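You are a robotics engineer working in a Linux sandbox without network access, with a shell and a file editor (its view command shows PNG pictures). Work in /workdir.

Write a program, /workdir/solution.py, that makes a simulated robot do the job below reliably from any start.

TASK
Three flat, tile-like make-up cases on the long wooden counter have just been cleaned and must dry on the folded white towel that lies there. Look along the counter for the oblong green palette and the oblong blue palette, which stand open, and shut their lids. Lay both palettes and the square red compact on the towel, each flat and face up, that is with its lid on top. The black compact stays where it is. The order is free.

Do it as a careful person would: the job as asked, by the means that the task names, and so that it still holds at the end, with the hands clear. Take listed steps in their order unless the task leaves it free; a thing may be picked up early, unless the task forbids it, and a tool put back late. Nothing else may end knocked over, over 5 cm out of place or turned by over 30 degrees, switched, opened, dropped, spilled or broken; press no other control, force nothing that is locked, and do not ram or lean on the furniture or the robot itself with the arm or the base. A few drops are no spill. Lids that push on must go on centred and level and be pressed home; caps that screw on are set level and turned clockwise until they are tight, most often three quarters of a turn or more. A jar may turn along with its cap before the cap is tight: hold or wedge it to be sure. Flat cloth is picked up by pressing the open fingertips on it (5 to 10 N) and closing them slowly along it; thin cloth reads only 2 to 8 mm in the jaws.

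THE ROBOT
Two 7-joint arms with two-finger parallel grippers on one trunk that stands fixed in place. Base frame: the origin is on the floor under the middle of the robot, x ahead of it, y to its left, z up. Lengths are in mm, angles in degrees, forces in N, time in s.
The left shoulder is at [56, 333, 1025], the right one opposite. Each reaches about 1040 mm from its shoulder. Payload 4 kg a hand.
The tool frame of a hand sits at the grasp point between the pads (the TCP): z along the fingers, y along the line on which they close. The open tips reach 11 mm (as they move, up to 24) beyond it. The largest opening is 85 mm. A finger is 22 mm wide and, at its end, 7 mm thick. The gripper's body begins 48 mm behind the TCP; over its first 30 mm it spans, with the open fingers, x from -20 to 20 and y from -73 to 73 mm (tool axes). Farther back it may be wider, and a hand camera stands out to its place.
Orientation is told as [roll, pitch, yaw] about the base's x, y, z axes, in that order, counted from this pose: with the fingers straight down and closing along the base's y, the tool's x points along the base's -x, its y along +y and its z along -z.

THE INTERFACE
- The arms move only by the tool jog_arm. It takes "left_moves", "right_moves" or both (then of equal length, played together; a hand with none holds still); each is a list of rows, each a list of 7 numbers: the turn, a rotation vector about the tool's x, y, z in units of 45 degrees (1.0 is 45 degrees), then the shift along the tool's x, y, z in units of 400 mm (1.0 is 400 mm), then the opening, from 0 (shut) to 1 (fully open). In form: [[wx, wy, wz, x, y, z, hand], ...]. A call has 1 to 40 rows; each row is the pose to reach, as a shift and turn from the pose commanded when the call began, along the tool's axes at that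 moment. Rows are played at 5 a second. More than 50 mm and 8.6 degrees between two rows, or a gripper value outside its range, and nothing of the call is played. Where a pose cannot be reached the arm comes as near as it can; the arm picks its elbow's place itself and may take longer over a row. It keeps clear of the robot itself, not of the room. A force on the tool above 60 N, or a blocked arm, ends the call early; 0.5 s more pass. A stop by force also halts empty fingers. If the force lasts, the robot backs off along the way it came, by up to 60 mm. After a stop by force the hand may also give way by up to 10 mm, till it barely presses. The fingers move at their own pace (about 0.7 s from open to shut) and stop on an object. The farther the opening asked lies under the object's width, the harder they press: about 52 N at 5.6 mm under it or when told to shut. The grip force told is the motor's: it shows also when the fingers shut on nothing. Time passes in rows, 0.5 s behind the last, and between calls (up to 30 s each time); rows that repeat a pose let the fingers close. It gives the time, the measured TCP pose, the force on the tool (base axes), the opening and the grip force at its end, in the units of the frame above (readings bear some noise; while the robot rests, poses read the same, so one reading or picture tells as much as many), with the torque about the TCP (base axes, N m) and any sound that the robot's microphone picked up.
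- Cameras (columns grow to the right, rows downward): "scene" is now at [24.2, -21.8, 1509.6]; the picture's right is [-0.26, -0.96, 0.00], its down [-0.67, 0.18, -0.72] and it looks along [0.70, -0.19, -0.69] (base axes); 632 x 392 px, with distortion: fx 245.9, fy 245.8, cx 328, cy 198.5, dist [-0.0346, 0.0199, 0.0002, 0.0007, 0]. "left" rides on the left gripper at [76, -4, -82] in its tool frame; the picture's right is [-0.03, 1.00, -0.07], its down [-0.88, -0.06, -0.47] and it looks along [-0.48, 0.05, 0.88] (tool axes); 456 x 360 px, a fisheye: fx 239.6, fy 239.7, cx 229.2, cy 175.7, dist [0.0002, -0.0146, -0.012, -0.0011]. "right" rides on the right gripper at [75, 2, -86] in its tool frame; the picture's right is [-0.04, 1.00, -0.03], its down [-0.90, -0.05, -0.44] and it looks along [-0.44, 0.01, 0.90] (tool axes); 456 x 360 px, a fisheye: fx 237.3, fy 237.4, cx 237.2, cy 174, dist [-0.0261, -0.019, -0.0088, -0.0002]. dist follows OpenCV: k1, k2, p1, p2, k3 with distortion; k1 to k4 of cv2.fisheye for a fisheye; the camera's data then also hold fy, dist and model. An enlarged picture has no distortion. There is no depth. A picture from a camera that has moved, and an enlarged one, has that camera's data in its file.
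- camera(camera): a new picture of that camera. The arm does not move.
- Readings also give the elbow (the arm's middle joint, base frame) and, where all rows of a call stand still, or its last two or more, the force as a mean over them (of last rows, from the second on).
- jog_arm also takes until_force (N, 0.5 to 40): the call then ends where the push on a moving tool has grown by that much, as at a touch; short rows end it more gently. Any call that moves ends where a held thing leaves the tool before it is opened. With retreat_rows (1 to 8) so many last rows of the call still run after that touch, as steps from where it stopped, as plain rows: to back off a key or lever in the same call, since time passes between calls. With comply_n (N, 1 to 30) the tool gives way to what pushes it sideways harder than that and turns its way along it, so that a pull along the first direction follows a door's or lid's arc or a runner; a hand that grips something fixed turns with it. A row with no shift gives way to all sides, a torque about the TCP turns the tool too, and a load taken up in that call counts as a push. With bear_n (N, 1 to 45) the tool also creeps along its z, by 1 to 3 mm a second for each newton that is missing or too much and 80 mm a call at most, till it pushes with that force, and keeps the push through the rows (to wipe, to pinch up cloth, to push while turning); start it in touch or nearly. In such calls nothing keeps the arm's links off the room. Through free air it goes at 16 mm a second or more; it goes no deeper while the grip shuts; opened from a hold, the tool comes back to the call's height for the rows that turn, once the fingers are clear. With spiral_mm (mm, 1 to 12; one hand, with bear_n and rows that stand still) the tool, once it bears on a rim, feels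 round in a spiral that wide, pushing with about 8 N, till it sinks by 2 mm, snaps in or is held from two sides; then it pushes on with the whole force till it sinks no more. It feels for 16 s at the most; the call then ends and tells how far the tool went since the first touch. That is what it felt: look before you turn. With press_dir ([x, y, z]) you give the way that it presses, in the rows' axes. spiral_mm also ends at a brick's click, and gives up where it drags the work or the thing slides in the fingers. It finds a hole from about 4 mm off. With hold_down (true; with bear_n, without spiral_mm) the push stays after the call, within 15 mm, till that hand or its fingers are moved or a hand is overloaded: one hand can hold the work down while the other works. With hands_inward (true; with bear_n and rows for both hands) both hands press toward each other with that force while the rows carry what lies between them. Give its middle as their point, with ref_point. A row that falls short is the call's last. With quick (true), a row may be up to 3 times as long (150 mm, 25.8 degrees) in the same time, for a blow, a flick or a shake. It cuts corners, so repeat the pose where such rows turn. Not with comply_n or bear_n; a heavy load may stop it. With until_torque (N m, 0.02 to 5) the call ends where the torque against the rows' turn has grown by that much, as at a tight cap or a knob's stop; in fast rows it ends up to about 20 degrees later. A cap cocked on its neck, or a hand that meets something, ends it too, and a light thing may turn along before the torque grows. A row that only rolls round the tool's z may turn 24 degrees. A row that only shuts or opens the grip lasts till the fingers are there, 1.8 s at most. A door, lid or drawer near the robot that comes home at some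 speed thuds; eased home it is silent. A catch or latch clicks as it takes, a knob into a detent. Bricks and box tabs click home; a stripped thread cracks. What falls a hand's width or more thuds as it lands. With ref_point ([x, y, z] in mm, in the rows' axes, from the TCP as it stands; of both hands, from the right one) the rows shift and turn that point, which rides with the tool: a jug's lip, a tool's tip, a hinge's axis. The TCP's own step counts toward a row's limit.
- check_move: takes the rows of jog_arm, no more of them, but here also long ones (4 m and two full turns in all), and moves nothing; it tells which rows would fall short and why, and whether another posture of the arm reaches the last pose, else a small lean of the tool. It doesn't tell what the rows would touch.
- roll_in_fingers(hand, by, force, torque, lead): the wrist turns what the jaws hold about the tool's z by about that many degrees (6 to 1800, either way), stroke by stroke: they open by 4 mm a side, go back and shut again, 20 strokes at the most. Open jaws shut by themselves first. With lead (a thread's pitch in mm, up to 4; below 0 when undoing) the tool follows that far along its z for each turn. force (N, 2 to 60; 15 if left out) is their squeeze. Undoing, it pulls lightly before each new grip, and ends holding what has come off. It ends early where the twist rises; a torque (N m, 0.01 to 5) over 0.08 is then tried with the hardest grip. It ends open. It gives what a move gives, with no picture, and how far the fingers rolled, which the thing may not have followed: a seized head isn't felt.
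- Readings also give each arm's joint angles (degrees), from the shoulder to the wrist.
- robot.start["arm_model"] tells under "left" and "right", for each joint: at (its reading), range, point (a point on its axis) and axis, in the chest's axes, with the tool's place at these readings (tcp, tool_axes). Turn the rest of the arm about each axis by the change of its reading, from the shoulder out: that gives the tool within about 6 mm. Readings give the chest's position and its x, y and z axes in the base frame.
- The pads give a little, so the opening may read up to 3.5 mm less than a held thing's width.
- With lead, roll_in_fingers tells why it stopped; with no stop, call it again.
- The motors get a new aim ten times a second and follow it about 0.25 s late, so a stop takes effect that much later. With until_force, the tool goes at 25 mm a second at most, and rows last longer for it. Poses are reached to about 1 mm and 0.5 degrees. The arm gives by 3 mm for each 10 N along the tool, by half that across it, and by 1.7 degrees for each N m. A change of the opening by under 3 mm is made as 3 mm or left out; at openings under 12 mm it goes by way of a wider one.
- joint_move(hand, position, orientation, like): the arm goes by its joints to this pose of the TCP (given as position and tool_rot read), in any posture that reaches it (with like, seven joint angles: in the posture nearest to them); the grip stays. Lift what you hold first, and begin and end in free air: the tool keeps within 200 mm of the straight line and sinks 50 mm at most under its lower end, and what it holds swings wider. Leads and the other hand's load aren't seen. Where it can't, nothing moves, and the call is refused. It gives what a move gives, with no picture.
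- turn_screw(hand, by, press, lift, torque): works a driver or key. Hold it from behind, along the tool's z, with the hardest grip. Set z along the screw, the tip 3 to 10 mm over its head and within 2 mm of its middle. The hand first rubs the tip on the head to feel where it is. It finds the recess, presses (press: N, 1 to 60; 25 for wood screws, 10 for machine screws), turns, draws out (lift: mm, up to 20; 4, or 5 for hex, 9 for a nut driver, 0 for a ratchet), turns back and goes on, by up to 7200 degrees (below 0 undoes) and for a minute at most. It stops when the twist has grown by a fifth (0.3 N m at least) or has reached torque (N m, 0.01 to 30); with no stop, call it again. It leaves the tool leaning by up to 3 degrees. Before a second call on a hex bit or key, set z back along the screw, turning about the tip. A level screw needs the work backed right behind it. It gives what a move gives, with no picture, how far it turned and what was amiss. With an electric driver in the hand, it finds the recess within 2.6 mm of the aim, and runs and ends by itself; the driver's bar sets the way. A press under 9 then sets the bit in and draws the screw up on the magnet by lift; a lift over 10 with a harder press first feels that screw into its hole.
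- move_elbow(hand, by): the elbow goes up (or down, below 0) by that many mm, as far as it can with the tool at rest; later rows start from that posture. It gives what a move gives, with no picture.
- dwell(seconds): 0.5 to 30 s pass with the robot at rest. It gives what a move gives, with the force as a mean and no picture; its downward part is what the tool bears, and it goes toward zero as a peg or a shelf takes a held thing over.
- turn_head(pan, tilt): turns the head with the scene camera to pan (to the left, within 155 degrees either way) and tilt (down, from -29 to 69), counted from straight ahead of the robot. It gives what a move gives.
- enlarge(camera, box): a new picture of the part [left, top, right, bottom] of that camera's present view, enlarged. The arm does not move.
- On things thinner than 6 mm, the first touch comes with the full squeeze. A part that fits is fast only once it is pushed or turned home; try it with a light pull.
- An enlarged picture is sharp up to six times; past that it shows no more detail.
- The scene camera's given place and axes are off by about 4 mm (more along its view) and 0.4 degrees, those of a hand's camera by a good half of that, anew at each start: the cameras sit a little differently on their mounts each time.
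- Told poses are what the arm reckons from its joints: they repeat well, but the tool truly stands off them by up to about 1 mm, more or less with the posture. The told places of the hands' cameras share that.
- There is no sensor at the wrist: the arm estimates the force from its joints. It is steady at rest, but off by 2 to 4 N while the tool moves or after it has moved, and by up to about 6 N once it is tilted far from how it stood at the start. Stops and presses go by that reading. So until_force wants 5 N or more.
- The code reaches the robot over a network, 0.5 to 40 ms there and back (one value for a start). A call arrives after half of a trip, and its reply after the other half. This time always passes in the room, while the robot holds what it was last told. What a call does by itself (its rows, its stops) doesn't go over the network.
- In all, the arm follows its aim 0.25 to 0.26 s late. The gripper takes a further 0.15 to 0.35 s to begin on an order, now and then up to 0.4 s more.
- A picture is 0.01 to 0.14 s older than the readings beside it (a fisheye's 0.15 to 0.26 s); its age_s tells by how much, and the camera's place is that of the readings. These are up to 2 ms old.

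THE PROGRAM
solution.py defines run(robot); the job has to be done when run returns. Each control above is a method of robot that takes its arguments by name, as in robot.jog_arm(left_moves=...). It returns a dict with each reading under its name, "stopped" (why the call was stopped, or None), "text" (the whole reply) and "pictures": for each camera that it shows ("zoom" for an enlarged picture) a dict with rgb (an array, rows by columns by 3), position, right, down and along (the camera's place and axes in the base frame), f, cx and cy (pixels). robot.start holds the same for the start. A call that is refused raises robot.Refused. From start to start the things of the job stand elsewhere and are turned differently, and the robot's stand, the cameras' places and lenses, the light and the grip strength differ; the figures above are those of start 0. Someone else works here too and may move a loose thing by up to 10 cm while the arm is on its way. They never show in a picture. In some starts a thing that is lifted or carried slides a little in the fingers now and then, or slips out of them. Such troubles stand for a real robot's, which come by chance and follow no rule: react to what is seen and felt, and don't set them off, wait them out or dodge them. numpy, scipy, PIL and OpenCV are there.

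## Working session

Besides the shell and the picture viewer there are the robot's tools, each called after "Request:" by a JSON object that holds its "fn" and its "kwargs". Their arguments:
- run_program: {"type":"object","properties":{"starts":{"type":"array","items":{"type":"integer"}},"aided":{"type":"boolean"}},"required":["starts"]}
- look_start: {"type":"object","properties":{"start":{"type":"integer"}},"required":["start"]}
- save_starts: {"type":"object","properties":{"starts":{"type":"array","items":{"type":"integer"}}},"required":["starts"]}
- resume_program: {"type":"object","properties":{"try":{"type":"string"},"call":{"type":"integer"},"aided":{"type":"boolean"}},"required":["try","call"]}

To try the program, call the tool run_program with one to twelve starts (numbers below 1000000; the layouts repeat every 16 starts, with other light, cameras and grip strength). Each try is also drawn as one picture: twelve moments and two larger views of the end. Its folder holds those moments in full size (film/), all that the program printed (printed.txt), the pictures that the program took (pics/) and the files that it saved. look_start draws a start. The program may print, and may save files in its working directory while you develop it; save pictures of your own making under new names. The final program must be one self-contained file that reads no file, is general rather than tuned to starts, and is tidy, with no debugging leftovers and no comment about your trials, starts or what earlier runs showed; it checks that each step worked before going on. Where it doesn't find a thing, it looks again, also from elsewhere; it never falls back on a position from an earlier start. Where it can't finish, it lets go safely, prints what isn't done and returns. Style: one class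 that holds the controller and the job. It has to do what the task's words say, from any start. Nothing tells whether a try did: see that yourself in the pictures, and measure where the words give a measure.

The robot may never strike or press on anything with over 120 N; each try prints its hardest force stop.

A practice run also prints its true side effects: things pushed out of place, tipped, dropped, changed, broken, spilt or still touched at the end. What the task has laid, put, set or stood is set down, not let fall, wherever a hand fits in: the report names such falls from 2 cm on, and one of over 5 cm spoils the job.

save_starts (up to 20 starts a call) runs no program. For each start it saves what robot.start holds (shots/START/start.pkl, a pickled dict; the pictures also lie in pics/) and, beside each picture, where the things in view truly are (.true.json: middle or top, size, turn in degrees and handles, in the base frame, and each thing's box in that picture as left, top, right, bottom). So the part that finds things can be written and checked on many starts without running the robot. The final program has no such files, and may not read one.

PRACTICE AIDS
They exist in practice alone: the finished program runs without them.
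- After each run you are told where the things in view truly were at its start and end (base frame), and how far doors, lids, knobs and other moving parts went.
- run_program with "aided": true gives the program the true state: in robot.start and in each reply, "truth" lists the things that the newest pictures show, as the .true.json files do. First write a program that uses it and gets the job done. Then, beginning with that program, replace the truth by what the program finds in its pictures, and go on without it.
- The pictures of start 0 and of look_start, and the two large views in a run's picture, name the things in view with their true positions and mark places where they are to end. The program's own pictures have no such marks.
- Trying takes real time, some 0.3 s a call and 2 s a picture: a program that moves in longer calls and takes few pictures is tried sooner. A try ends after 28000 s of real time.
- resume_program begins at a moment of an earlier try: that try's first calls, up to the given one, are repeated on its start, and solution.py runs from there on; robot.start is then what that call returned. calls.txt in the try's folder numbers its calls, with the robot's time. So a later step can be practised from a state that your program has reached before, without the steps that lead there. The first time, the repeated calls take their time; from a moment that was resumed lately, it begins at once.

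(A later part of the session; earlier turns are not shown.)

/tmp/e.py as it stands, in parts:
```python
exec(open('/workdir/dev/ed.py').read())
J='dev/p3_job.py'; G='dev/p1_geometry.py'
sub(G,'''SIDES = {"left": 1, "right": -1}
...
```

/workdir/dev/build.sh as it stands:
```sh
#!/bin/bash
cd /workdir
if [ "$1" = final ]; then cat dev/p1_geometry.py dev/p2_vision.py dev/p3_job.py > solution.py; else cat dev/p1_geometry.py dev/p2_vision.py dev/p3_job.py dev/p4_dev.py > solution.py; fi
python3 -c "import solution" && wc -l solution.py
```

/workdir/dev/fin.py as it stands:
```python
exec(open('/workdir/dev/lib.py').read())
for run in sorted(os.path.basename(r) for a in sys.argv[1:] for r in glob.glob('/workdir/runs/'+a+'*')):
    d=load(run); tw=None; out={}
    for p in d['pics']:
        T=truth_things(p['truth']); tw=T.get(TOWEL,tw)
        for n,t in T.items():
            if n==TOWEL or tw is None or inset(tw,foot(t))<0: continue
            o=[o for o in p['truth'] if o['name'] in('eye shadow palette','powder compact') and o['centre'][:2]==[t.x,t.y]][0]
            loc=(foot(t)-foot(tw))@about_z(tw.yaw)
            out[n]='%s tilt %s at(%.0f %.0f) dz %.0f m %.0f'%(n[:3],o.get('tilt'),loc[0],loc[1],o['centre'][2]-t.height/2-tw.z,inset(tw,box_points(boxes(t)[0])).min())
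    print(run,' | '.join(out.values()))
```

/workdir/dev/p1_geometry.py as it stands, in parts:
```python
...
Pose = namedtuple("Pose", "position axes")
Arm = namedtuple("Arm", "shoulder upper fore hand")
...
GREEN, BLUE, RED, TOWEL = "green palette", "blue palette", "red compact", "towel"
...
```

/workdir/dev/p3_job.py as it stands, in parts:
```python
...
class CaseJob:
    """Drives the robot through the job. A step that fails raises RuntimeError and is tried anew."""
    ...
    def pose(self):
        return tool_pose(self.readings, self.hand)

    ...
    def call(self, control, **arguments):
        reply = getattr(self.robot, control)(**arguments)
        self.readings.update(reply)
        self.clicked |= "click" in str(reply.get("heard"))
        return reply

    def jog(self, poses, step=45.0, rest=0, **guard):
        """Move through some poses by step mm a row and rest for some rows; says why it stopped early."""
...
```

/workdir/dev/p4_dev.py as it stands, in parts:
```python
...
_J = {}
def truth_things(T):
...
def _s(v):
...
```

```bash
cd /workdir && sed -i "s#J='dev/p3_job.py'; G='dev/p1_geometry.py'#J='p3_job.py'; G='p1_geometry.py'#" /tmp/e.py && python3 /tmp/e.py && dev/build.sh && cat dev/p4_dev.py; sed -n 300,318p dev/p3_job.py
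```

```text
1586 solution.py


# ===================== development wrapper (not part of the final file)
import pickle as _pk, time as _time, traceback as _tb
_REC = []
_J = {}
def truth_things(T):
    out={}
    for o in T or []:
        if o['name']=='folded bath towel' and 'corners' in o:
            c=np.array(o['corners']); e=[c[1]-c[0],c[2]-c[1]]; e.sort(key=lambda v:-np.linalg.norm(v[:2]))
            h=2*(o['top_z']-o['centre'][2])-1
            out[TOWEL]=Thing(TOWEL,*o['centre'][:2],o['top_z']-h,bearing(e[0])%180,np.linalg.norm(e[0][:2]),np.linalg.norm(e[1][:2]),h,0)
    bases=[o for o in T or [] if o['name'] in('eye shadow palette','powder compact')]
    for n in CASES:
        lid=[o for o in T or [] if o['name'].startswith(n.split()[0]) and 'pivot' in o]
        bs=[b for b in bases if (b['name']=='powder compact')==(n==RED)]
        if not bs: continue
        if lid:
            b=min(bs,key=lambda b:np.linalg.norm(np.subtract(b['centre'],lid[0]['pivot'])))
            if np.linalg.norm(np.subtract(b['centre'],lid[0]['pivot']))>42: continue
        elif n==RED: b=bs[0]
        else: continue
        out[n]=Thing(n,*b['centre'][:2],b['foot_top_z'][0],b.get('yaw',0),*b['size'],lid[0]['now'] if lid else 0)
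    return out
def _err(c):
    t=truth_things(_J.get('truth')).get(c.name)
    if t is None: return _s(c)
    m=180 if c.name==TOWEL else 360 if c.lid>0 and t.lid>5 else (90 if c.name==RED else 180)
    return '%s err(%.1f %.1f %.1f y%.1f W%.1f l%.1f/%.0f)'%(c.name[:3],c.x-t.x,c.y-t.y,c.z-t.z,wrap(c.yaw-t.yaw,m),c.width-t.width,c.lid-t.lid,t.lid)+(' L%.1f top%.1f'%(c.length-t.length,c.height+c.z-t.height-t.z) if c.name==TOWEL else '')
def _s(v):
    if isinstance(v,Thing): return '%s(%.0f %.0f %.0f y%.0f W%.1f l%.0f)'%(v.name[:3],v.x,v.y,v.z,v.yaw,v.width,v.lid)
    if isinstance(v,partial): return v.func.__name__+str(list(v.keywords.values()))
    if isinstance(v,Pose): return str(np.round(v.position,1))
    if isinstance(v,View): return 'view'
    if isinstance(v,(tuple,list)): return '['+' '.join(_s(x) for x in v[:4])+']'
    if isinstance(v,np.ndarray): return str(np.round(v,1))
    if isinstance(v,float): return '%.2f'%v
    if callable(v): return 'fn'
    return str(v)[:70]
def _log(*a):
    _J['log'].write('%6.1f #%d p%d %s\n'%(_J['job'].readings['clock'],_J['n'],len(_REC)-1,' '.join(str(x) for x in a))); _J['log'].flush()
def _trace(name):
    f=getattr(CaseJob,name)
    def g(self,*a,**k):
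        plan=name.startswith('plan')
        if plan and _J.get('inplan'): return f(self,*a,**k)
        _J['inplan']=plan; t=_time.process_time(); _J['quiet']=name=='sightings'
        try: r=f(self,*a,**k)
        except RuntimeError as e: _log('!!',name,e); raise
        finally: _J['inplan']=_J['quiet']=False
        r0=r
        if name=='find': r=r[0]
        _log(name,_s(a[0]) if a and not plan else '','->',('['+' '.join(_err(c) for c in r)+']') if name=='sightings' else _err(r) if name in('find','confirm') else _s(r),'(%.1fs)'%(_time.process_time()-t) if plan or name=='sightings' else '')
        if name=='find' and not r.lid:
            t=truth_things(_J.get('truth')).get(r.name)
            if t and abs(wrap(t.yaw-r.yaw))>20: _log('!! TAB wrong',t.yaw,r.yaw)
        return r0
    setattr(CaseJob,name,g)
for _n in 'set_level pass_over find confirm plan_swing plan_push plan_grasp plan_drag plan_spot feel swing_lid push_lid latch_lid touch_lid drag pick_up carry lay_on_towel'.split(): _trace(_n)
_sight=CaseJob.sightings
def _sight2(self,name,views):
    it=_sight(self,name,views)
    while True:
        _J['quiet']=True; t=_time.process_time(); c=next(it,None); _J['quiet']=False
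        if c is None: return
        _log('sighting',_s(c),'(%.1fs)'%(_time.process_time()-t)); yield c
CaseJob.sightings=_sight2
_call=CaseJob.call
def _call2(self,control,**k):
    r=_call(self,control,**k); _J['n']+=1
    if control=='enlarge':
        _J['truth']=r.get('truth'); p=dict(r['pictures']['zoom']); p['rgb']=cv2.imencode('.png',p['rgb'])[1]
        _REC.append(dict(cam=k['camera'],pic=p,truth=r.get('truth'),fits=[],st={a:b for a,b in self.readings.items() if a not in('pictures','truth','text','arm_model')}))
    elif control=='jog_arm':
        h=self.hand
        _log('  jog',h[0],len(k[h+'_moves']),k.get('until_force','bear%s'%k['bear_n'] if 'bear_n' in k else ''),r[h+'_position'],r[h+'_tool_rot'],'F',r[h+'_ft_force'],'w',r[h+'_opening'],'g%.0f'%r[h+'_finger_force'],'q',[round(q) for q in r[h+'_joint angles']],('STOP '+r['stopped'][:90]) if r['stopped'] else '',r.get('heard') or '')
    return r
CaseJob.call=_call2
def _wrapfit(name):
    f=globals()[name]
    def g(view,*a,**k):
        if _J.get('infit'): return f(view,*a,**k)
        _J['infit']=True
        try: r=f(view,*a,**k)
        finally: _J['infit']=False
        if not _J.get('quiet'):
            if name in('fit_case','track_case','fit_towel'):
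                _log(name,'%.2f'%r[0],_err(r[1]))
                _REC[-1]['fits'].append((name,tuple([x for x in a if isinstance(x,Thing)][0]),r[0],tuple(r[1]))); _REC[-1]['origin']=view.origin; _REC[-1]['hidden']=np.packbits(view.hidden)
            else: _log(name,_s(r))
        return r
    globals()[name]=g
for _n in 'fit_case track_case fit_towel mount_error plane_height front_edge'.split(): _wrapfit(_n)
def run(robot):
    _REC.clear(); job=CaseJob(robot); _J.update(job=job,n=0,log=open('log.txt','w'),truth=None)
    try: job.run()
    except Exception: print(_tb.format_exc()[-900:])
    finally:
        _pk.dump(dict(pics=_REC,room=None if job.room is None else (job.room==0).sum(2).astype(np.uint8),level=job.level,edge=job.edge,mount=job.mount_errors),open('data.pkl','wb'))
        print('clock',job.readings['clock'],'calls',_J['n'],'pics',len(_REC))
                                            ((-60, 100), 0.45, 0.8), ((-100, 0), 0, 0)):
            rough = case._replace(z=self.ground(foot(case)))
            self.hover(foot(rough), aside)
            view = self.hand_view(foot(rough), 130)
            rating, seen = fit_case(view, rough)
            misaimed = apart(seen, rough) > 45 or seen.z != self.ground(foot(seen))
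            looks.append((rating * (0.7 if misaimed else 1), seen, view))
            rating, case, view = max(looks, key=lambda look: look[0])
            if not hopeless < rating < convincing:
                break
        return rating, case if case.lid else turned_to_tab(view, case), view

    def find(self, name):
        """Look for a case until a fit convinces, or else settle for the best one: (case, view)."""
        last, fair = self.cases.pop(name, None), []
        for rough in self.places_to_look(name, last):
            rating, case, view = self.inspect(rough)
            if rating > (0.55 if last and apart(case, last) < 130 else 0.75):
                break
```

Request:
{"fn": "run_program", "kwargs": {"starts": [64,65,66,67,68,69,70,71], "aided": true}}

```text
start 64: the program ran to its end; ended at 293 s after 183 calls; force stops 0; side effects: none; picture: runs/016_start64/film.png
truly, at the start (base frame, mm): green eye shadow palette lid middle [584.0, 275.0, 877.0], turned to 104.2 degrees (shut 0.0, open 115.0); eye shadow palette middle [586.0, 238.0, 846.0], turned 4.0 degrees; folded bath towel middle [668.0, -128.0, 886.0]; blue eye shadow palette lid middle [694.0, 296.0, 879.0], turned to 92.9 degrees (shut 0.0, open 115.0); eye shadow palette middle [724.0, 306.0, 846.0], turned 110.0 degrees; powder compact middle [620.0, -479.0, 847.0], turned 97.0 degrees
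truly, at the end (base frame, mm): green eye shadow palette lid middle [655.0, -132.0, 937.0], turned to -0.0 degrees (shut 0.0, open 115.0); eye shadow palette middle [655.0, -132.0, 931.0], turned -31.0 degrees; folded bath towel middle [668.0, -128.0, 885.0]; blue eye shadow palette lid middle [644.0, -13.0, 937.0], turned to -0.0 degrees (shut 0.0, open 115.0); eye shadow palette middle [644.0, -13.0, 930.0], turned 179.0 degrees; powder compact middle [615.0, -235.0, 932.0], turned 179.0 degrees
truly, parts that move: green eye shadow palette lid turns from 0 (shut) to 115 (open) degrees: 104.2 at the start, -0 to 105.9 on the way, -0 at the end; blue eye shadow palette lid turns from 0 (shut) to 115 (open) degrees: 92.9 at the start, -0 to 93 on the way, -0 at the end; nail lamp short key slides from 0 (shut) to 3 (open) mm: -0 at the start, -0 to -0 on the way, -0 at the end; red powder compact lid turns from 0 (shut) to 115 (open) degrees: -0 at the start, -0 to -0 on the way, -0 at the end; black powder compact lid turns from 0 (shut) to 115 (open) degrees: -0 at the start, -0 to -0 on the way, -0 at the end; straightener arm turns from 9 (shut) to 0 (open) degrees: 9 at the start, 9 to 9 on the way, 9 at the end; roller set switch turns from 0 (shut) to 16 (open) degrees: -0 at the start, -0 to -0 on the way, -0 at the end; grooming counter second top drawer slides from 0 (shut) to 480 (open) mm: 0 at the start, 0 to 0 on the way, 0 at the end
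clock 292.7 calls 183 pics 41

start 65: the program ran to its end; ended at 327 s after 197 calls; force stops 0; side effects: none; picture: runs/016_start65/film.png
truly, at the start (base frame, mm): green eye shadow palette lid middle [567.0, 140.0, 871.0], turned to 100.0 degrees (shut 0.0, open 115.0); eye shadow palette middle [572.0, 177.0, 837.0], turned 173.0 degrees; folded bath towel middle [658.0, -64.0, 877.0]; blue eye shadow palette lid middle [551.0, 471.0, 871.0], turned to 100.0 degrees (shut 0.0, open 115.0); eye shadow palette middle [589.0, 470.0, 837.0], turned 89.0 degrees; powder compact middle [724.0, -367.0, 837.0], turned 50.0 degrees
truly, at the end (base frame, mm): green eye shadow palette lid middle [653.0, -67.0, 930.0], turned to -0.0 degrees (shut 0.0, open 115.0); eye shadow palette middle [653.0, -68.0, 923.0], turned -173.0 degrees; folded bath towel middle [658.0, -64.0, 876.0]; blue eye shadow palette lid middle [642.0, 37.0, 930.0], turned to -0.0 degrees (shut 0.0, open 115.0); eye shadow palette middle [642.0, 37.0, 923.0], turned 7.0 degrees; powder compact middle [666.0, -173.0, 923.0], turned -173.0 degrees
truly, parts that move: green eye shadow palette lid turns from 0 (shut) to 115 (open) degrees: 100 at the start, -0 to 100 on the way, -0 at the end; blue eye shadow palette lid turns from 0 (shut) to 115 (open) degrees: 100 at the start, -0 to 100.8 on the way, -0 at the end; nail lamp long key slides from 0 (shut) to 3 (open) mm: -0 at the start, -0 to -0 on the way, -0 at the end; nail lamp short key slides from 0 (shut) to 3 (open) mm: -0 at the start, -0 to -0 on the way, -0 at the end; nail lamp tray slides from 0 (shut) to 110 (open) mm: 0 at the start, 0 to 0 on the way, 0 at the end; red powder compact lid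 turns from 0 (shut) to 115 (open) degrees: -0 at the start, -0 to -0 on the way, -0 at the end; black powder compact lid turns from 0 (shut) to 115 (open) degrees: -0 at the start, -0 to -0 on the way, -0 at the end; straightener arm turns from 9 (shut) to 0 (open) degrees: 9 at the start, 9 to 9 on the way, 9 at the end
clock 326.7 calls 197 pics 44

start 66: the program ran to its end; ended at 306 s after 186 calls; force stops 0; side effects: none; picture: runs/016_start66/film.png
truly, at the start (base frame, mm): green eye shadow palette lid middle [569.0, 108.0, 867.0], turned to 111.2 degrees (shut 0.0, open 115.0); eye shadow palette middle [586.0, 71.0, 837.0], turned 26.0 degrees; folded bath towel middle [650.0, -197.0, 877.0]; blue eye shadow palette lid middle [675.0, 385.0, 867.0], turned to 114.9 degrees (shut 0.0, open 115.0); eye shadow palette middle [709.0, 360.0, 837.0], turned 54.0 degrees; powder compact middle [707.0, -525.0, 838.0], turned -167.0 degrees
truly, at the end (base frame, mm): green eye shadow palette lid middle [663.0, -210.0, 929.0], turned to -0.0 degrees (shut 0.0, open 115.0); eye shadow palette middle [663.0, -210.0, 922.0], turned -33.0 degrees; folded bath towel middle [650.0, -198.0, 877.0]; blue eye shadow palette lid middle [669.0, -88.0, 931.0], turned to -0.0 degrees (shut 0.0, open 115.0); eye shadow palette middle [669.0, -88.0, 924.0], turned -3.0 degrees; powder compact middle [616.0, -314.0, 923.0], turned -2.0 degrees; black powder compact lid middle [626.0, -644.0, 846.0], turned to -0.0 degrees (shut 0.0, open 115.0); powder compact middle [627.0, -644.0, 838.0], turned -94.0 degrees
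truly, parts that move: green eye shadow palette lid turns from 0 (shut) to 115 (open) degrees: 111.2 at the start, -0 to 111.4 on the way, -0 at the end; blue eye shadow palette lid turns from 0 (shut) to 115 (open) degrees: 114.9 at the start, -0 to 114.9 on the way, -0 at the end; black powder compact lid turns from 0 (shut) to 115 (open) degrees: -0 at the start, -0 to -0 on the way, -0 at the end; red powder compact lid turns from 0 (shut) to 115 (open) degrees: -0 at the start, -0 to -0 on the way, -0 at the end; straightener arm turns from 9 (shut) to 0 (open) degrees: 9 at the start, 9 to 9 on the way, 9 at the end; roller set switch turns from 0 (shut) to 16 (open) degrees: -0 at the start, -0 to -0 on the way, -0 at the end; grooming counter second top drawer slides from 0 (shut) to 480 (open) mm: 0 at the start, 0 to 0 on the way, 0 at the end; nail lamp tray slides from 0 (shut) to 110 (open) mm: 0 at the start, 0 to 0 on the way, 0 at the end
clock 305.8 calls 186 pics 40

start 67: the program ran to its end; ended at 381 s after 227 calls; force stops 0; side effects: none; picture: runs/016_start67/film.png
truly, at the start (base frame, mm): green eye shadow palette lid middle [610.0, 271.0, 867.0], turned to 112.4 degrees (shut 0.0, open 115.0); eye shadow palette middle [568.0, 289.0, 835.0], turned -113.0 degrees; folded bath towel middle [624.0, -172.0, 874.0]; blue eye shadow palette lid middle [660.0, 470.0, 871.0], turned to 91.4 degrees (shut 0.0, open 115.0); eye shadow palette middle [641.0, 441.0, 835.0], turned -34.0 degrees; powder compact middle [615.0, -458.0, 835.0], turned -176.0 degrees; practice nail stand middle [832.0, 439.0, 844.0], turned 69.0 degrees; practice nail stand middle [818.0, 316.0, 844.0], turned 93.0 degrees
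truly, at the end (base frame, mm): green eye shadow palette lid middle [631.0, -175.0, 927.0], turned to -0.0 degrees (shut 0.0, open 115.0); eye shadow palette middle [631.0, -175.0, 920.0], turned 165.0 degrees; folded bath towel middle [624.0, -172.0, 873.0]; blue eye shadow palette lid middle [657.0, -73.0, 928.0], turned to -0.0 degrees (shut 0.0, open 115.0); eye shadow palette middle [657.0, -73.0, 921.0], turned -15.0 degrees; powder compact middle [603.0, -276.0, 918.0], turned 165.0 degrees
truly, parts that move: green eye shadow palette lid turns from 0 (shut) to 115 (open) degrees: 112.4 at the start, -0 to 112.4 on the way, -0 at the end; blue eye shadow palette lid turns from 0 (shut) to 115 (open) degrees: 91.4 at the start, -0 to 92.1 on the way, -0 at the end; red powder compact lid turns from 0 (shut) to 115 (open) degrees: -0 at the start, -0 to -0 on the way, -0 at the end; black powder compact lid turns from 0 (shut) to 115 (open) degrees: -0 at the start, -0 to -0 on the way, -0 at the end; straightener arm turns from 9 (shut) to 0 (open) degrees: 9 at the start, 9 to 9 on the way, 9 at the end; ultrasonic cleaner start key slides from 0 (shut) to 3 (open) mm: -0 at the start, -0 to -0 on the way, -0 at the end; grooming counter second top drawer slides from 0 (shut) to 480 (open) mm: 0 at the start, 0 to 0 on the way, 0 at the end; nail lamp tray slides from 0 (shut) to 110 (open) mm: 0 at the start, 0 to 0 on the way, 0 at the end
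green palette: the fingers did not come to rest on the lid
clock 381.4 calls 227 pics 47

start 68: the program ran to its end; ended at 362 s after 201 calls; force stops 0; side effects: none; picture: runs/016_start68/film.png
truly, at the start (base frame, mm): green eye shadow palette lid middle [603.0, 228.0, 870.0], turned to 114.1 degrees (shut 0.0, open 115.0); eye shadow palette middle [643.0, 212.0, 840.0], turned 69.0 degrees; folded bath towel middle [612.0, -158.0, 880.0]; blue eye shadow palette lid middle [667.0, 587.0, 873.0], turned to 97.3 degrees (shut 0.0, open 115.0); eye shadow palette middle [698.0, 601.0, 840.0], turned 114.0 degrees; powder compact middle [535.0, -410.0, 840.0], turned 18.0 degrees
truly, at the end (base frame, mm): green eye shadow palette lid middle [616.0, -151.0, 932.0], turned to -0.0 degrees (shut 0.0, open 115.0); eye shadow palette middle [616.0, -151.0, 926.0], turned -11.0 degrees; folded bath towel middle [612.0, -158.0, 879.0]; blue eye shadow palette lid middle [640.0, -49.0, 933.0], turned to -0.0 degrees (shut 0.0, open 115.0); eye shadow palette middle [640.0, -49.0, 926.0], turned 169.0 degrees; powder compact middle [596.0, -251.0, 925.0], turned -12.0 degrees
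truly, parts that move: green eye shadow palette lid turns from 0 (shut) to 115 (open) degrees: 114.1 at the start, -0 to 114.1 on the way, -0 at the end; blue eye shadow palette lid turns from 0 (shut) to 115 (open) degrees: 97.3 at the start, -0 to 97.9 on the way, -0 at the end; red powder compact lid turns from 0 (shut) to 115 (open) degrees: -0 at the start, -0 to -0 on the way, -0 at the end; black powder compact lid turns from 0 (shut) to 115 (open) degrees: -0 at the start, -0 to -0 on the way, -0 at the end; straightener arm turns from 9 (shut) to 0 (open) degrees: 9 at the start, 9 to 9 on the way, 9 at the end; grooming counter second top drawer slides from 0 (shut) to 480 (open) mm: 0 at the start, 0 to 0 on the way, 0 at the end; grooming counter third top drawer slides from 0 (shut) to 480 (open) mm: 0 at the start, 0 to 0 on the way, 0 at the end; nail lamp tray slides from 0 (shut) to 110 (open) mm: 0 at the start, 0 to 0 on the way, 0 at the end
blue palette: the fingers did not come to rest on the lid
clock 361.7 calls 201 pics 45

start 69: the program ran to its end; ended at 360 s after 217 calls; force stops 0; side effects: none; picture: runs/016_start69/film.png
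truly, at the start (base frame, mm): green eye shadow palette lid middle [589.0, 353.0, 887.0], turned to 100.0 degrees (shut 0.0, open 115.0); eye shadow palette middle [572.0, 318.0, 851.0], turned -26.0 degrees; folded bath towel middle [651.0, -85.0, 891.0]; blue eye shadow palette lid middle [549.0, 421.0, 885.0], turned to 109.7 degrees (shut 0.0, open 115.0); eye shadow palette middle [532.0, 463.0, 851.0], turned -159.0 degrees; powder compact middle [755.0, -336.0, 852.0], turned 101.0 degrees
truly, at the end (base frame, mm): green eye shadow palette lid middle [648.0, -80.0, 941.0], turned to -0.0 degrees (shut 0.0, open 115.0); eye shadow palette middle [648.0, -80.0, 933.0], turned 3.0 degrees; folded bath towel middle [651.0, -85.0, 889.0]; blue eye shadow palette lid middle [640.0, 23.0, 939.0], turned to -0.0 degrees (shut 0.0, open 115.0); eye shadow palette middle [640.0, 23.0, 932.0], turned -177.0 degrees; powder compact middle [656.0, -184.0, 936.0], turned -177.0 degrees
truly, parts that move: green eye shadow palette lid turns from 0 (shut) to 115 (open) degrees: 100 at the start, -0 to 101.4 on the way, -0 at the end; blue eye shadow palette lid turns from 0 (shut) to 115 (open) degrees: 109.7 at the start, -0 to 109.8 on the way, -0 at the end; nail lamp long key slides from 0 (shut) to 3 (open) mm: -0 at the start, -0 to -0 on the way, -0 at the end; nail lamp tray slides from 0 (shut) to 110 (open) mm: 0 at the start, 0 to 0 on the way, 0 at the end; nail lamp short key slides from 0 (shut) to 3 (open) mm: -0 at the start, -0 to -0 on the way, -0 at the end; black powder compact lid turns from 0 (shut) to 115 (open) degrees: -0 at the start, -0 to -0 on the way, -0 at the end; red powder compact lid turns from 0 (shut) to 115 (open) degrees: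 -0 at the start, -0 to -0 on the way, -0 at the end; straightener arm turns from 9 (shut) to 0 (open) degrees: 9 at the start, 9 to 9 on the way, 9 at the end
green palette: the fingers missed it
blue palette: the hand did not arrive (stopped in row 13 (left hand): the held thing left the tool; the commanded pose is now the measured one)
clock 360.0 calls 217 pics 46

start 70: the program ran to its end; ended at 329 s after 198 calls; force stops 0; side effects: none; picture: runs/016_start70/film.png
truly, at the start (base frame, mm): green eye shadow palette lid middle [596.0, 345.0, 884.0], turned to 93.4 degrees (shut 0.0, open 115.0); eye shadow palette middle [562.0, 345.0, 849.0], turned -90.0 degrees; folded bath towel middle [621.0, -139.0, 889.0]; blue eye shadow palette lid middle [686.0, 327.0, 885.0], turned to 89.0 degrees (shut 0.0, open 115.0); eye shadow palette middle [706.0, 352.0, 849.0], turned 142.0 degrees; powder compact middle [557.0, -454.0, 850.0], turned 178.0 degrees; hairbrush middle [768.0, 159.0, 861.0], turned 137.0 degrees; practice nail stand middle [786.0, 419.0, 859.0], turned 105.0 degrees; practice nail stand middle [794.0, 317.0, 859.0], turned 113.0 degrees
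truly, at the end (base frame, mm): green eye shadow palette lid middle [604.0, -139.0, 942.0], turned to -0.0 degrees (shut 0.0, open 115.0); eye shadow palette middle [604.0, -138.0, 935.0], turned 6.0 degrees; folded bath towel middle [621.0, -139.0, 888.0]; blue eye shadow palette lid middle [595.0, -34.0, 943.0], turned to -0.0 degrees (shut 0.0, open 115.0); eye shadow palette middle [595.0, -34.0, 936.0], turned -174.0 degrees; powder compact middle [614.0, -241.0, 933.0], turned 6.0 degrees
truly, parts that move: green eye shadow palette lid turns from 0 (shut) to 115 (open) degrees: 93.4 at the start, 0 to 93.4 on the way, -0 at the end; blue eye shadow palette lid turns from 0 (shut) to 115 (open) degrees: 89 at the start, -0 to 89.7 on the way, -0 at the end; red powder compact lid turns from 0 (shut) to 115 (open) degrees: -0 at the start, -0 to -0 on the way, -0 at the end; nail lamp short key slides from 0 (shut) to 3 (open) mm: -0 at the start, -0 to -0 on the way, -0 at the end; nail lamp long key slides from 0 (shut) to 3 (open) mm: -0 at the start, -0 to -0 on the way, -0 at the end; black powder compact lid turns from 0 (shut) to 115 (open) degrees: -0 at the start, -0 to -0 on the way, -0 at the end; straightener arm turns from 9 (shut) to 0 (open) degrees: 9 at the start, 9 to 9 on the way, 9 at the end; grooming counter second top drawer slides from 0 (shut) to 480 (open) mm: 0 at the start, 0 to 0 on the way, 0 at the end
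green palette: it is not where it was
clock 328.9 calls 198 pics 45

start 71: the program ran to its end; ended at 345 s after 199 calls; force stops 0; side effects: none; picture: runs/016_start71/film.png
truly, at the start (base frame, mm): green eye shadow palette lid middle [580.0, 116.0, 868.0], turned to 97.4 degrees (shut 0.0, open 115.0); eye shadow palette middle [547.0, 124.0, 836.0], turned -103.0 degrees; folded bath towel middle [688.0, -158.0, 876.0]; blue eye shadow palette lid middle [725.0, 459.0, 868.0], turned to 97.1 degrees (shut 0.0, open 115.0); eye shadow palette middle [699.0, 481.0, 836.0], turned -130.0 degrees; powder compact middle [624.0, -488.0, 837.0], turned -149.0 degrees; practice nail stand middle [781.0, 426.0, 846.0], turned 72.0 degrees
truly, at the end (base frame, mm): green eye shadow palette lid middle [666.0, -155.0, 928.0], turned to -0.0 degrees (shut 0.0, open 115.0); eye shadow palette middle [666.0, -154.0, 922.0], turned 7.0 degrees; folded bath towel middle [688.0, -158.0, 876.0]; blue eye shadow palette lid middle [669.0, -50.0, 928.0], turned to -0.0 degrees (shut 0.0, open 115.0); eye shadow palette middle [669.0, -50.0, 922.0], turned -174.0 degrees; powder compact middle [690.0, -259.0, 923.0], turned 6.0 degrees
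truly, parts that move: green eye shadow palette lid turns from 0 (shut) to 115 (open) degrees: 97.4 at the start, -0 to 97.4 on the way, -0 at the end; blue eye shadow palette lid turns from 0 (shut) to 115 (open) degrees: 97.1 at the start, -0 to 97.3 on the way, -0 at the end; nail lamp short key slides from 0 (shut) to 3 (open) mm: -0 at the start, -0 to -0 on the way, -0 at the end; nail lamp long key slides from 0 (shut) to 3 (open) mm: -0 at the start, -0 to -0 on the way, -0 at the end; red powder compact lid turns from 0 (shut) to 115 (open) degrees: -0 at the start, -0 to -0 on the way, -0 at the end; black powder compact lid turns from 0 (shut) to 115 (open) degrees: -0 at the start, -0 to -0 on the way, -0 at the end; straightener arm turns from 9 (shut) to 0 (open) degrees: 9 at the start, 9 to 9 on the way, 9 at the end; grooming counter second top drawer slides from 0 (shut) to 480 (open) mm: 0 at the start, 0 to 0 on the way, 0 at the end
clock 344.9 calls 199 pics 42
```

```bash
cd /workdir && for s in 67 68; do grep -n -B16 -A22 '!! touch_lid' runs/016_start$s/log.txt | cut -c1-150 | grep -v 'q \[.*w 85' | sed 's/q \[[^]]*\]//' ; echo ----; done; python3 dev/fin.py 016
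```

```text
85- 139.8 #83 p20   jog l 9 bear28 [622.7, 291.9, 869.8] [0.2, 0.5, -153.4] F [-5.3, 2.3, 27.8] w 0.0 g61   
86- 141.2 #84 p20   jog l 4  [621.1, 292.7, 902.3] [0.1, 0.1, -153.3] F [0.2, -0.2, 1.5] w 0.0 g57   
87- 141.2 #84 p20 push_lid gre(624 284 830 y207 W61.5 l48) -> None 
88- 144.1 #85 p20   jog l 12  [518.9, 292.6, 1054.2] [-0.1, 19.8, 174.3] F [-0.1, 0.8, -0.5] w 84.8 g0   
89- 144.8 #86 p20   jog l 1  [518.9, 291.4, 1055.4] [-0.1, 19.8, 174.3] F [-0.3, 0.5, -0.3] w 84.8 g0   
90- 144.8 #87 p21 fit_case 0.97 gre err(1.8 -0.4 0.1 y-0.6 W1.1 l-3.5/4)
91- 144.8 #87 p21 find green palette -> gre err(1.8 -0.4 0.1 y-0.6 W1.1 l-3.5/4) 
92- 144.8 #87 p21 plan_push  -> [0.00 push_pose[180, 0]] (0.0s)
93- 144.8 #87 p21 plan_push  -> [0.00 push_pose[180, 0]] (0.0s)
94- 149.7 #88 p21   jog l 11  [619.8, 293.1, 938.1] [0.4, 0.0, -153.6] F [-0.4, 0.6, 0.4] w 0.0 g44   
95- 150.5 #89 p21   jog l 1  [619.3, 293.4, 937.7] [-0.1, 0.0, -153.5] F [0.3, 0.1, 0.8] w 0.0 g44   
96- 150.5 #90 p22 track_case 1.00 gre err(-0.0 -0.5 0.1 y-0.4 W0.5 l-3.5/4)
97- 150.5 #90 p22 confirm gre(626 281 830 y206 W63.1 l0) -> gre err(-0.0 -0.5 0.1 y-0.4 W1.1 l-3.5/4) 
98- 152.5 #91 p22   jog l 7  [634.5, 259.7, 881.0] [-0.1, 0.0, -153.5] F [0.2, -0.1, 1.2] w 0.0 g44   
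99- 155.0 #92 p22   jog l 10 7 [634.8, 258.8, 854.4] [0.0, 0.1, -153.0] F [0.1, 0.9, 2.8] w 0.0 g44   
100- 155.0 #92 p22 feel [634.8 259.1 853.4] -> False 
101: 155.0 #92 p22 !! touch_lid the fingers did not come to rest on the lid
102- 155.0 #92 p22 !! latch_lid the fingers did not come to rest on the lid
103- 156.4 #93 p22   jog l 4  [635.1, 258.7, 904.2] [0.0, 0.1, -153.0] F [0.9, 0.1, 0.3] w 0.0 g44   
104- 159.3 #94 p22   jog l 12  [517.4, 292.1, 1054.5] [0.1, 19.9, 174.4] F [0.6, 1.2, -2.3] w 84.8 g0   
105- 160.0 #95 p22   jog l 1  [518.3, 290.6, 1054.4] [0.2, 19.9, 174.4] F [0.4, 1.3, -2.3] w 84.8 g0   
106- 160.0 #96 p23 fit_case 0.57 gre err(-11.4 -6.0 0.1 y-0.0 W-2.8 l33.5/4)
107- 162.8 #97 p23   jog l 4  [538.0, 231.9, 1055.2] [-0.2, 20.0, 167.9] F [0.7, 2.4, -0.1] w 84.8 g0   
108- 163.5 #98 p23   jog l 1  [537.9, 232.1, 1055.4] [-0.2, 20.0, 167.9] F [0.8, 2.4, -0.1] w 84.8 g0   
109- 163.5 #99 p24 fit_case 1.00 gre err(3.5 0.2 0.1 y0.2 W0.7 l-3.5/4)
110- 163.5 #99 p24 find green palette -> gre err(3.5 0.2 0.1 y0.2 W0.7 l-3.5/4) 
111- 163.5 #99 p24 plan_push  -> [0.00 push_pose[180, 0]] (0.0s)
112- 163.5 #99 p24 plan_push  -> [0.00 push_pose[180, 0]] (0.0s)
113- 169.3 #100 p24   jog l 12  [712.8, 325.8, 937.0] [0.2, 0.0, -154.3] F [1.0, 0.8, -0.9] w 0.0 g43   
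114- 170.1 #101 p24   jog l 1  [712.4, 328.3, 938.1] [0.2, 0.0, -153.8] F [-0.3, 0.4, -0.8] w 0.0 g43   
115- 170.1 #102 p25 track_case 0.99 gre err(0.4 -0.1 0.1 y0.4 W0.4 l-3.5/4)
116- 170.1 #102 p25 confirm gre(718 315 830 y206 W62.7 l0) -> gre err(0.4 -0.1 0.1 y0.4 W0.7 l-3.5/4) 
117- 172.1 #103 p25   jog l 7  [726.3, 293.5, 881.5] [0.1, 0.0, -153.8] F [0.3, -0.3, 0.7] w 0.0 g43   
118- 174.3 #104 p25   jog l 10 7 [726.5, 293.8, 868.8] [-0.2, 0.2, -153.4] F [0.3, 0.5, 2.5] w 0.0 g43  STOP stopped i
119- 176.0 #105 p25   jog l 11 7 [726.2, 293.6, 868.8] [-0.2, 0.2, -153.4] F [0.2, -0.3, 1.4] w 0.0 g42  STOP stopped 
120- 176.0 #105 p25 feel [725.9 293.5 853.4] -> True 
121- 176.0 #105 p25 touch_lid gre(715 315 830 y206 W62.7 l0) -> 1.38 
122- 177.6 #106 p25   jog l 5  [704.5, 336.1, 881.0] [0.2, 0.0, -153.9] F [-0.6, -0.7, 0.7] w 0.0 g43   
123- 179.5 #107 p25   jog l 10 7 [706.0, 336.6, 871.6] [0.1, -0.1, -153.9] F [0.0, 0.8, 1.3] w 0.0 g43  STOP stopped 
----
133- 214.8 #117 p28 feel [658.8 591.4 907.3] -> False 
134- 216.8 #118 p28   jog l 4  [658.5, 591.2, 906.3] [-8.6, 18.0, 112.0] F [0.3, -1.2, 0.9] w 4.8 g67   
135- 222.7 #119 p28   jog l 27  [685.0, 612.1, 893.4] [43.1, 13.2, -153.6] F [-0.4, -2.4, 1.0] w 4.8 g67   
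136- 224.0 #120 p28   jog l 4  [685.2, 612.0, 893.5] [43.0, 13.2, -153.7] F [-0.3, -2.2, 1.0] w 4.8 g66   
137- 225.8 #121 p28   jog l 4  [685.2, 612.1, 893.4] [43.4, 12.9, -153.6] F [-0.7, -2.2, 1.1] w 18.8 g0   
138- 227.1 #122 p28   jog l 4  [662.8, 638.8, 928.7] [43.3, 12.9, -153.6] F [-0.5, -1.9, -0.6] w 18.8 g0   
139- 227.1 #122 p28 swing_lid blu(696 602 836 y114 W57.8 l97) -> blu(696 602 836 y194 W57.8 l48) 
140- 227.1 #122 p28 plan_push  -> [0.00 push_pose[180, 0]] (0.0s)
141- 231.2 #123 p28   jog l 14  [702.5, 575.6, 956.1] [0.2, 0.5, -166.0] F [-0.2, -0.5, 0.2] w 0.0 g57   
142- 232.7 #124 p28   jog l 1  [704.0, 575.4, 953.6] [-0.2, -0.2, -165.6] F [0.7, -0.2, 1.7] w 0.0 g56   
143- 232.7 #125 p29 track_case 0.96 blu err(-0.6 0.2 -0.3 y0.1 W-0.9 l0.4/48)
144- 232.7 #125 p29 confirm blu(696 602 836 y194 W57.8 l48) -> blu err(-0.6 0.2 -0.3 y0.1 W-0.2 l0.4/48) 
145- 234.2 #126 p29   jog l 4  [700.7, 576.5, 915.1] [0.0, 0.2, -166.1] F [0.6, -0.6, 2.7] w 0.0 g56   
146- 237.1 #127 p29   jog l 11 20 [691.9, 611.9, 881.8] [-0.2, -0.3, -165.6] F [0.0, -1.9, 2.4] w 0.0 g56   
147- 239.2 #128 p29   jog l 8 7 [691.9, 614.6, 859.9] [0.0, 0.2, -166.1] F [0.1, -1.2, 6.1] w 0.0 g56   
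148- 239.2 #128 p29 feel [691.7 614.2 858.4] -> False 
149: 239.2 #128 p29 !! touch_lid the fingers did not come to rest on the lid
150- 239.2 #128 p29 !! push_lid the fingers did not come to rest on the lid
151- 240.7 #129 p29   jog l 4  [686.9, 612.3, 909.0] [0.0, 0.2, -166.1] F [-0.5, -0.4, -1.3] w 0.0 g56   
152- 243.1 #130 p29   jog l 9  [594.5, 561.5, 1061.0] [0.1, 19.9, -157.3] F [1.5, -0.5, -0.2] w 85.2 g0   
153- 243.8 #131 p29   jog l 1  [594.6, 561.5, 1060.6] [0.1, 19.8, -156.8] F [1.4, -0.4, -0.3] w 85.2 g0   
154- 243.8 #132 p30 fit_case 1.00 blu err(-1.8 0.5 -0.3 y-0.4 W-0.5 l0.6/48)
155- 246.5 #133 p30   jog l 4  [533.6, 522.1, 1060.2] [0.1, 20.3, -158.6] F [0.2, -0.3, 0.4] w 85.2 g0   
156- 247.3 #134 p30   jog l 1  [533.5, 521.9, 1060.4] [-0.3, 19.8, -158.7] F [0.0, 0.0, -0.5] w 85.2 g0   
157- 247.3 #135 p31 fit_case 1.00 blu err(-1.5 0.7 -0.3 y-0.3 W-0.3 l-4.7/48)
158- 247.3 #135 p31 find blue palette -> blu err(-1.5 0.7 -0.3 y-0.3 W-0.3 l-4.7/48) 
159- 247.3 #135 p31 plan_push  -> [5.00 push_pose[180, 15]] (0.0s)
160- 247.3 #135 p31 plan_push  -> [5.00 push_pose[180, 15]] (0.0s)
161- 252.4 #136 p31   jog l 10  [703.7, 639.3, 955.8] [0.3, 15.1, -167.2] F [0.0, -0.6, -0.2] w 0.0 g35   
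162- 253.1 #137 p31   jog l 1  [704.1, 639.9, 956.4] [-0.3, 15.0, -167.4] F [-0.6, -1.0, -0.7] w 0.0 g35   
163- 253.1 #138 p32 track_case 1.00 blu err(-0.7 1.1 -0.3 y-0.3 W-0.7 l-5.7/48)
164- 253.1 #138 p32 confirm blu(695 662 836 y193 W57.7 l44) -> blu err(-0.7 1.1 -0.3 y-0.3 W-0.3 l-5.7/48) 
165- 254.6 #139 p32   jog l 4  [704.9, 641.0, 914.4] [-0.2, 15.0, -167.3] F [0.3, 0.2, 1.7] w 0.0 g35   
166- 257.2 #140 p32   jog l 10 20 [697.5, 672.1, 884.4] [0.4, 15.1, -167.2] F [0.1, -1.2, 2.3] w 0.0 g35   
167- 259.2 #141 p32   jog l 9 7 [698.0, 672.5, 877.1] [0.0, 15.4, -167.3] F [1.1, -0.3, 3.0] w 0.0 g36  STOP stopped in 
168- 261.1 #142 p32   jog l 12 7 [698.2, 672.9, 876.8] [0.1, 15.2, -167.3] F [0.9, 0.4, 2.3] w 0.0 g35  STOP stopped in 
169- 261.1 #142 p32 feel [697.1 674.1 860.3] -> True 
170- 261.1 #142 p32 touch_lid blu(695 662 836 y193 W57.7 l0) -> 2.46 
171- 263.4 #143 p32   jog l 9 bear15 [698.4, 672.8, 874.4] [0.0, 15.2, -167.3] F [-1.0, -0.2, 14.8] w 0.0 g60   click
----
016_start64 gre tilt 0 at(-4 13) dz 87 m 54 | blu tilt 1 at(115 24) dz 86 m 43 | red tilt 0 at(-107 53) dz 88 m 38
016_start65 gre tilt 1 at(-3 6) dz 87 m 64 | blu tilt 0 at(102 2) dz 87 m 54 | red tilt 0 at(-109 7) dz 87 m 45
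016_start66 gre tilt 1 at(-12 -13) dz 85 m 53 | blu tilt 0 at(111 -15) dz 87 m 46 | red tilt 1 at(-117 30) dz 85 m 33
016_start67 gre tilt 1 at(-1 -8) dz 88 m 61 | blu tilt 0 at(104 -9) dz 89 m 50 | red tilt 1 at(-106 -4) dz 86 m 45
016_start68 gre tilt 0 at(8 -3) dz 87 m 70 | blu tilt 0 at(112 -8) dz 87 m 44 | red tilt 1 at(-94 -1) dz 86 m 60
016_start69 gre tilt 2 at(5 3) dz 85 m 65 | blu tilt 2 at(109 3) dz 84 m 46 | red tilt 1 at(-99 2) dz 88 m 52
016_start70 gre tilt 1 at(3 17) dz 88 m 52 | blu tilt 0 at(107 13) dz 89 m 48 | red tilt 2 at(-100 19) dz 86 m 50
016_start71 gre tilt 0 at(6 21) dz 86 m 52 | blu tilt 0 at(109 7) dz 86 m 50 | red tilt 0 at(-101 9) dz 86 m 51
```

```bash
cd /workdir && sed -n '120,130p' runs/016_start68/calls.txt | cut -c1-260; cat > dev/x_probe.py <<'EOF'

def run(robot):
    job=CaseJob.__new__(CaseJob); job.robot=robot; job.readings=dict(robot.start); job.hand='left'; job.openings={'left':0}; job.clicked=False
    job.arms={'left':Arm(np.array([56.,333,1025]),420,400,250)}
    _J.update(job=job,n=0,log=open('log.txt','w'),truth=None)
    def tr():
        r=job.call('enlarge',camera='left',box=[100,60,360,300]); t=truth_things(r.get('truth')).get(BLUE)
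        print(job.pose.position, job.readings['left_ft_force'], _s(t))
    tr(); p0=job.pose
    for s in np.linspace(0,1,5)[1:]:
        job.jog([Pose(p0.position*(1-s)+s*np.array([691.9, 611.9, 881.8])+[0,3*4*s*(1-s),4*4*s*(1-s)],p0.axes)],step=5); tr()
EOF
cat dev/p1_geometry.py dev/p2_vision.py dev/p3_job.py dev/p4_dev.py dev/x_probe.py > solution.py
```

```text
120 224.0 s jog_arm
121 225.8 s jog_arm
122 227.1 s jog_arm
123 231.2 s jog_arm
124 232.7 s jog_arm
125 232.7 s enlarge
126 234.2 s jog_arm
127 237.1 s jog_arm
128 239.2 s jog_arm
129 240.7 s jog_arm
130 243.1 s jog_arm
```

Request:
{"fn": "resume_program", "kwargs": {"try": "016_start68", "call": 126, "aided": true}}

```text
start 68: the program ran to its end; ended at 239 s after 9 calls; force stops 0; side effects: the hand isn't clear of palette lid; picture: runs/017_start68/film.png
truly, at the start (base frame, mm): green eye shadow palette lid middle [603.0, 228.0, 870.0], turned to 114.1 degrees (shut 0.0, open 115.0); eye shadow palette middle [643.0, 212.0, 840.0], turned 69.0 degrees; folded bath towel middle [612.0, -158.0, 880.0]; blue eye shadow palette lid middle [667.0, 587.0, 873.0], turned to 97.3 degrees (shut 0.0, open 115.0); eye shadow palette middle [698.0, 601.0, 840.0], turned 114.0 degrees; powder compact middle [535.0, -410.0, 840.0], turned 18.0 degrees
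truly, at the end (base frame, mm): green eye shadow palette lid middle [616.0, -151.0, 933.0], turned to -0.0 degrees (shut 0.0, open 115.0); eye shadow palette middle [616.0, -151.0, 926.0], turned -11.0 degrees; folded bath towel middle [612.0, -158.0, 880.0]; blue eye shadow palette lid middle [699.0, 647.0, 868.0], turned to 48.2 degrees (shut 0.0, open 115.0); eye shadow palette middle [696.0, 658.0, 840.0], turned -167.0 degrees; powder compact middle [535.0, -410.0, 840.0], turned 18.0 degrees; practice nail stand middle [819.0, 418.0, 850.0], turned 55.0 degrees; ring middle [914.0, 720.0, 843.0], turned 88.0 degrees; trinket tray middle [896.0, 769.0, 844.0], turned 88.0 degrees; powder brush middle [943.0, 535.0, 915.0], turned 117.0 degrees; brush pot middle [949.0, 524.0, 879.0], turned 117.0 degrees; nail gel brush middle [959.0, 533.0, 904.0], turned 93.0 degrees; nail gel pot middle [906.0, 425.0, 848.0], turned 123.0 degrees; grooming counter second top drawer middle [816.0, 509.0, 635.0], slid to 0.0 (shut 0.0, open 480.0); ultrasonic cleaner start key middle [994.0, 640.0, 896.0], slid to -0.0 (shut 0.0, open 3.0); practice nail stand middle [839.0, 307.0, 850.0], turned 64.0 degrees
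truly, parts that move: green eye shadow palette lid turns from 0 (shut) to 115 (open) degrees: 114.1 at the start, -0 to 114.1 on the way, -0 at the end; blue eye shadow palette lid turns from 0 (shut) to 115 (open) degrees: 97.3 at the start, 48.2 to 97.9 on the way, 48.2 at the end; red powder compact lid turns from 0 (shut) to 115 (open) degrees: -0 at the start, -0 to -0 on the way, -0 at the end; black powder compact lid turns from 0 (shut) to 115 (open) degrees: -0 at the start, -0 to -0 on the way, -0 at the end; straightener arm turns from 9 (shut) to 0 (open) degrees: 9 at the start, 9 to 9 on the way, 9 at the end; grooming counter second top drawer slides from 0 (shut) to 480 (open) mm: 0 at the start, 0 to 0 on the way, 0 at the end; grooming counter third top drawer slides from 0 (shut) to 480 (open) mm: 0 at the start, 0 to 0 on the way, 0 at the end; nail lamp tray slides from 0 (shut) to 110 (open) mm: 0 at the start, 0 to 0 on the way, 0 at the end
[700.6 576.6 915.1] [0.6, -0.6, 2.7] blu(696 658 836 y-167 W58.0 l48)
[698.4 587.3 909.7] [0.8, -2.2, 1.8] blu(696 658 836 y-167 W58.0 l48)
[695.7 597.4 901.6] [0.4, -2.3, 1.4] blu(696 658 836 y-167 W58.0 l48)
[694.6 605.7 893.1] [-0.1, -1.3, 2.6] blu(696 658 836 y-167 W58.0 l48)
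[692.4 611.6 882.4] [0.1, -0.7, 3.5] blu(696 658 836 y-167 W58.0 l48)
```

```bash
cd /workdir && dev/build.sh
```

```text
1586 solution.py
```

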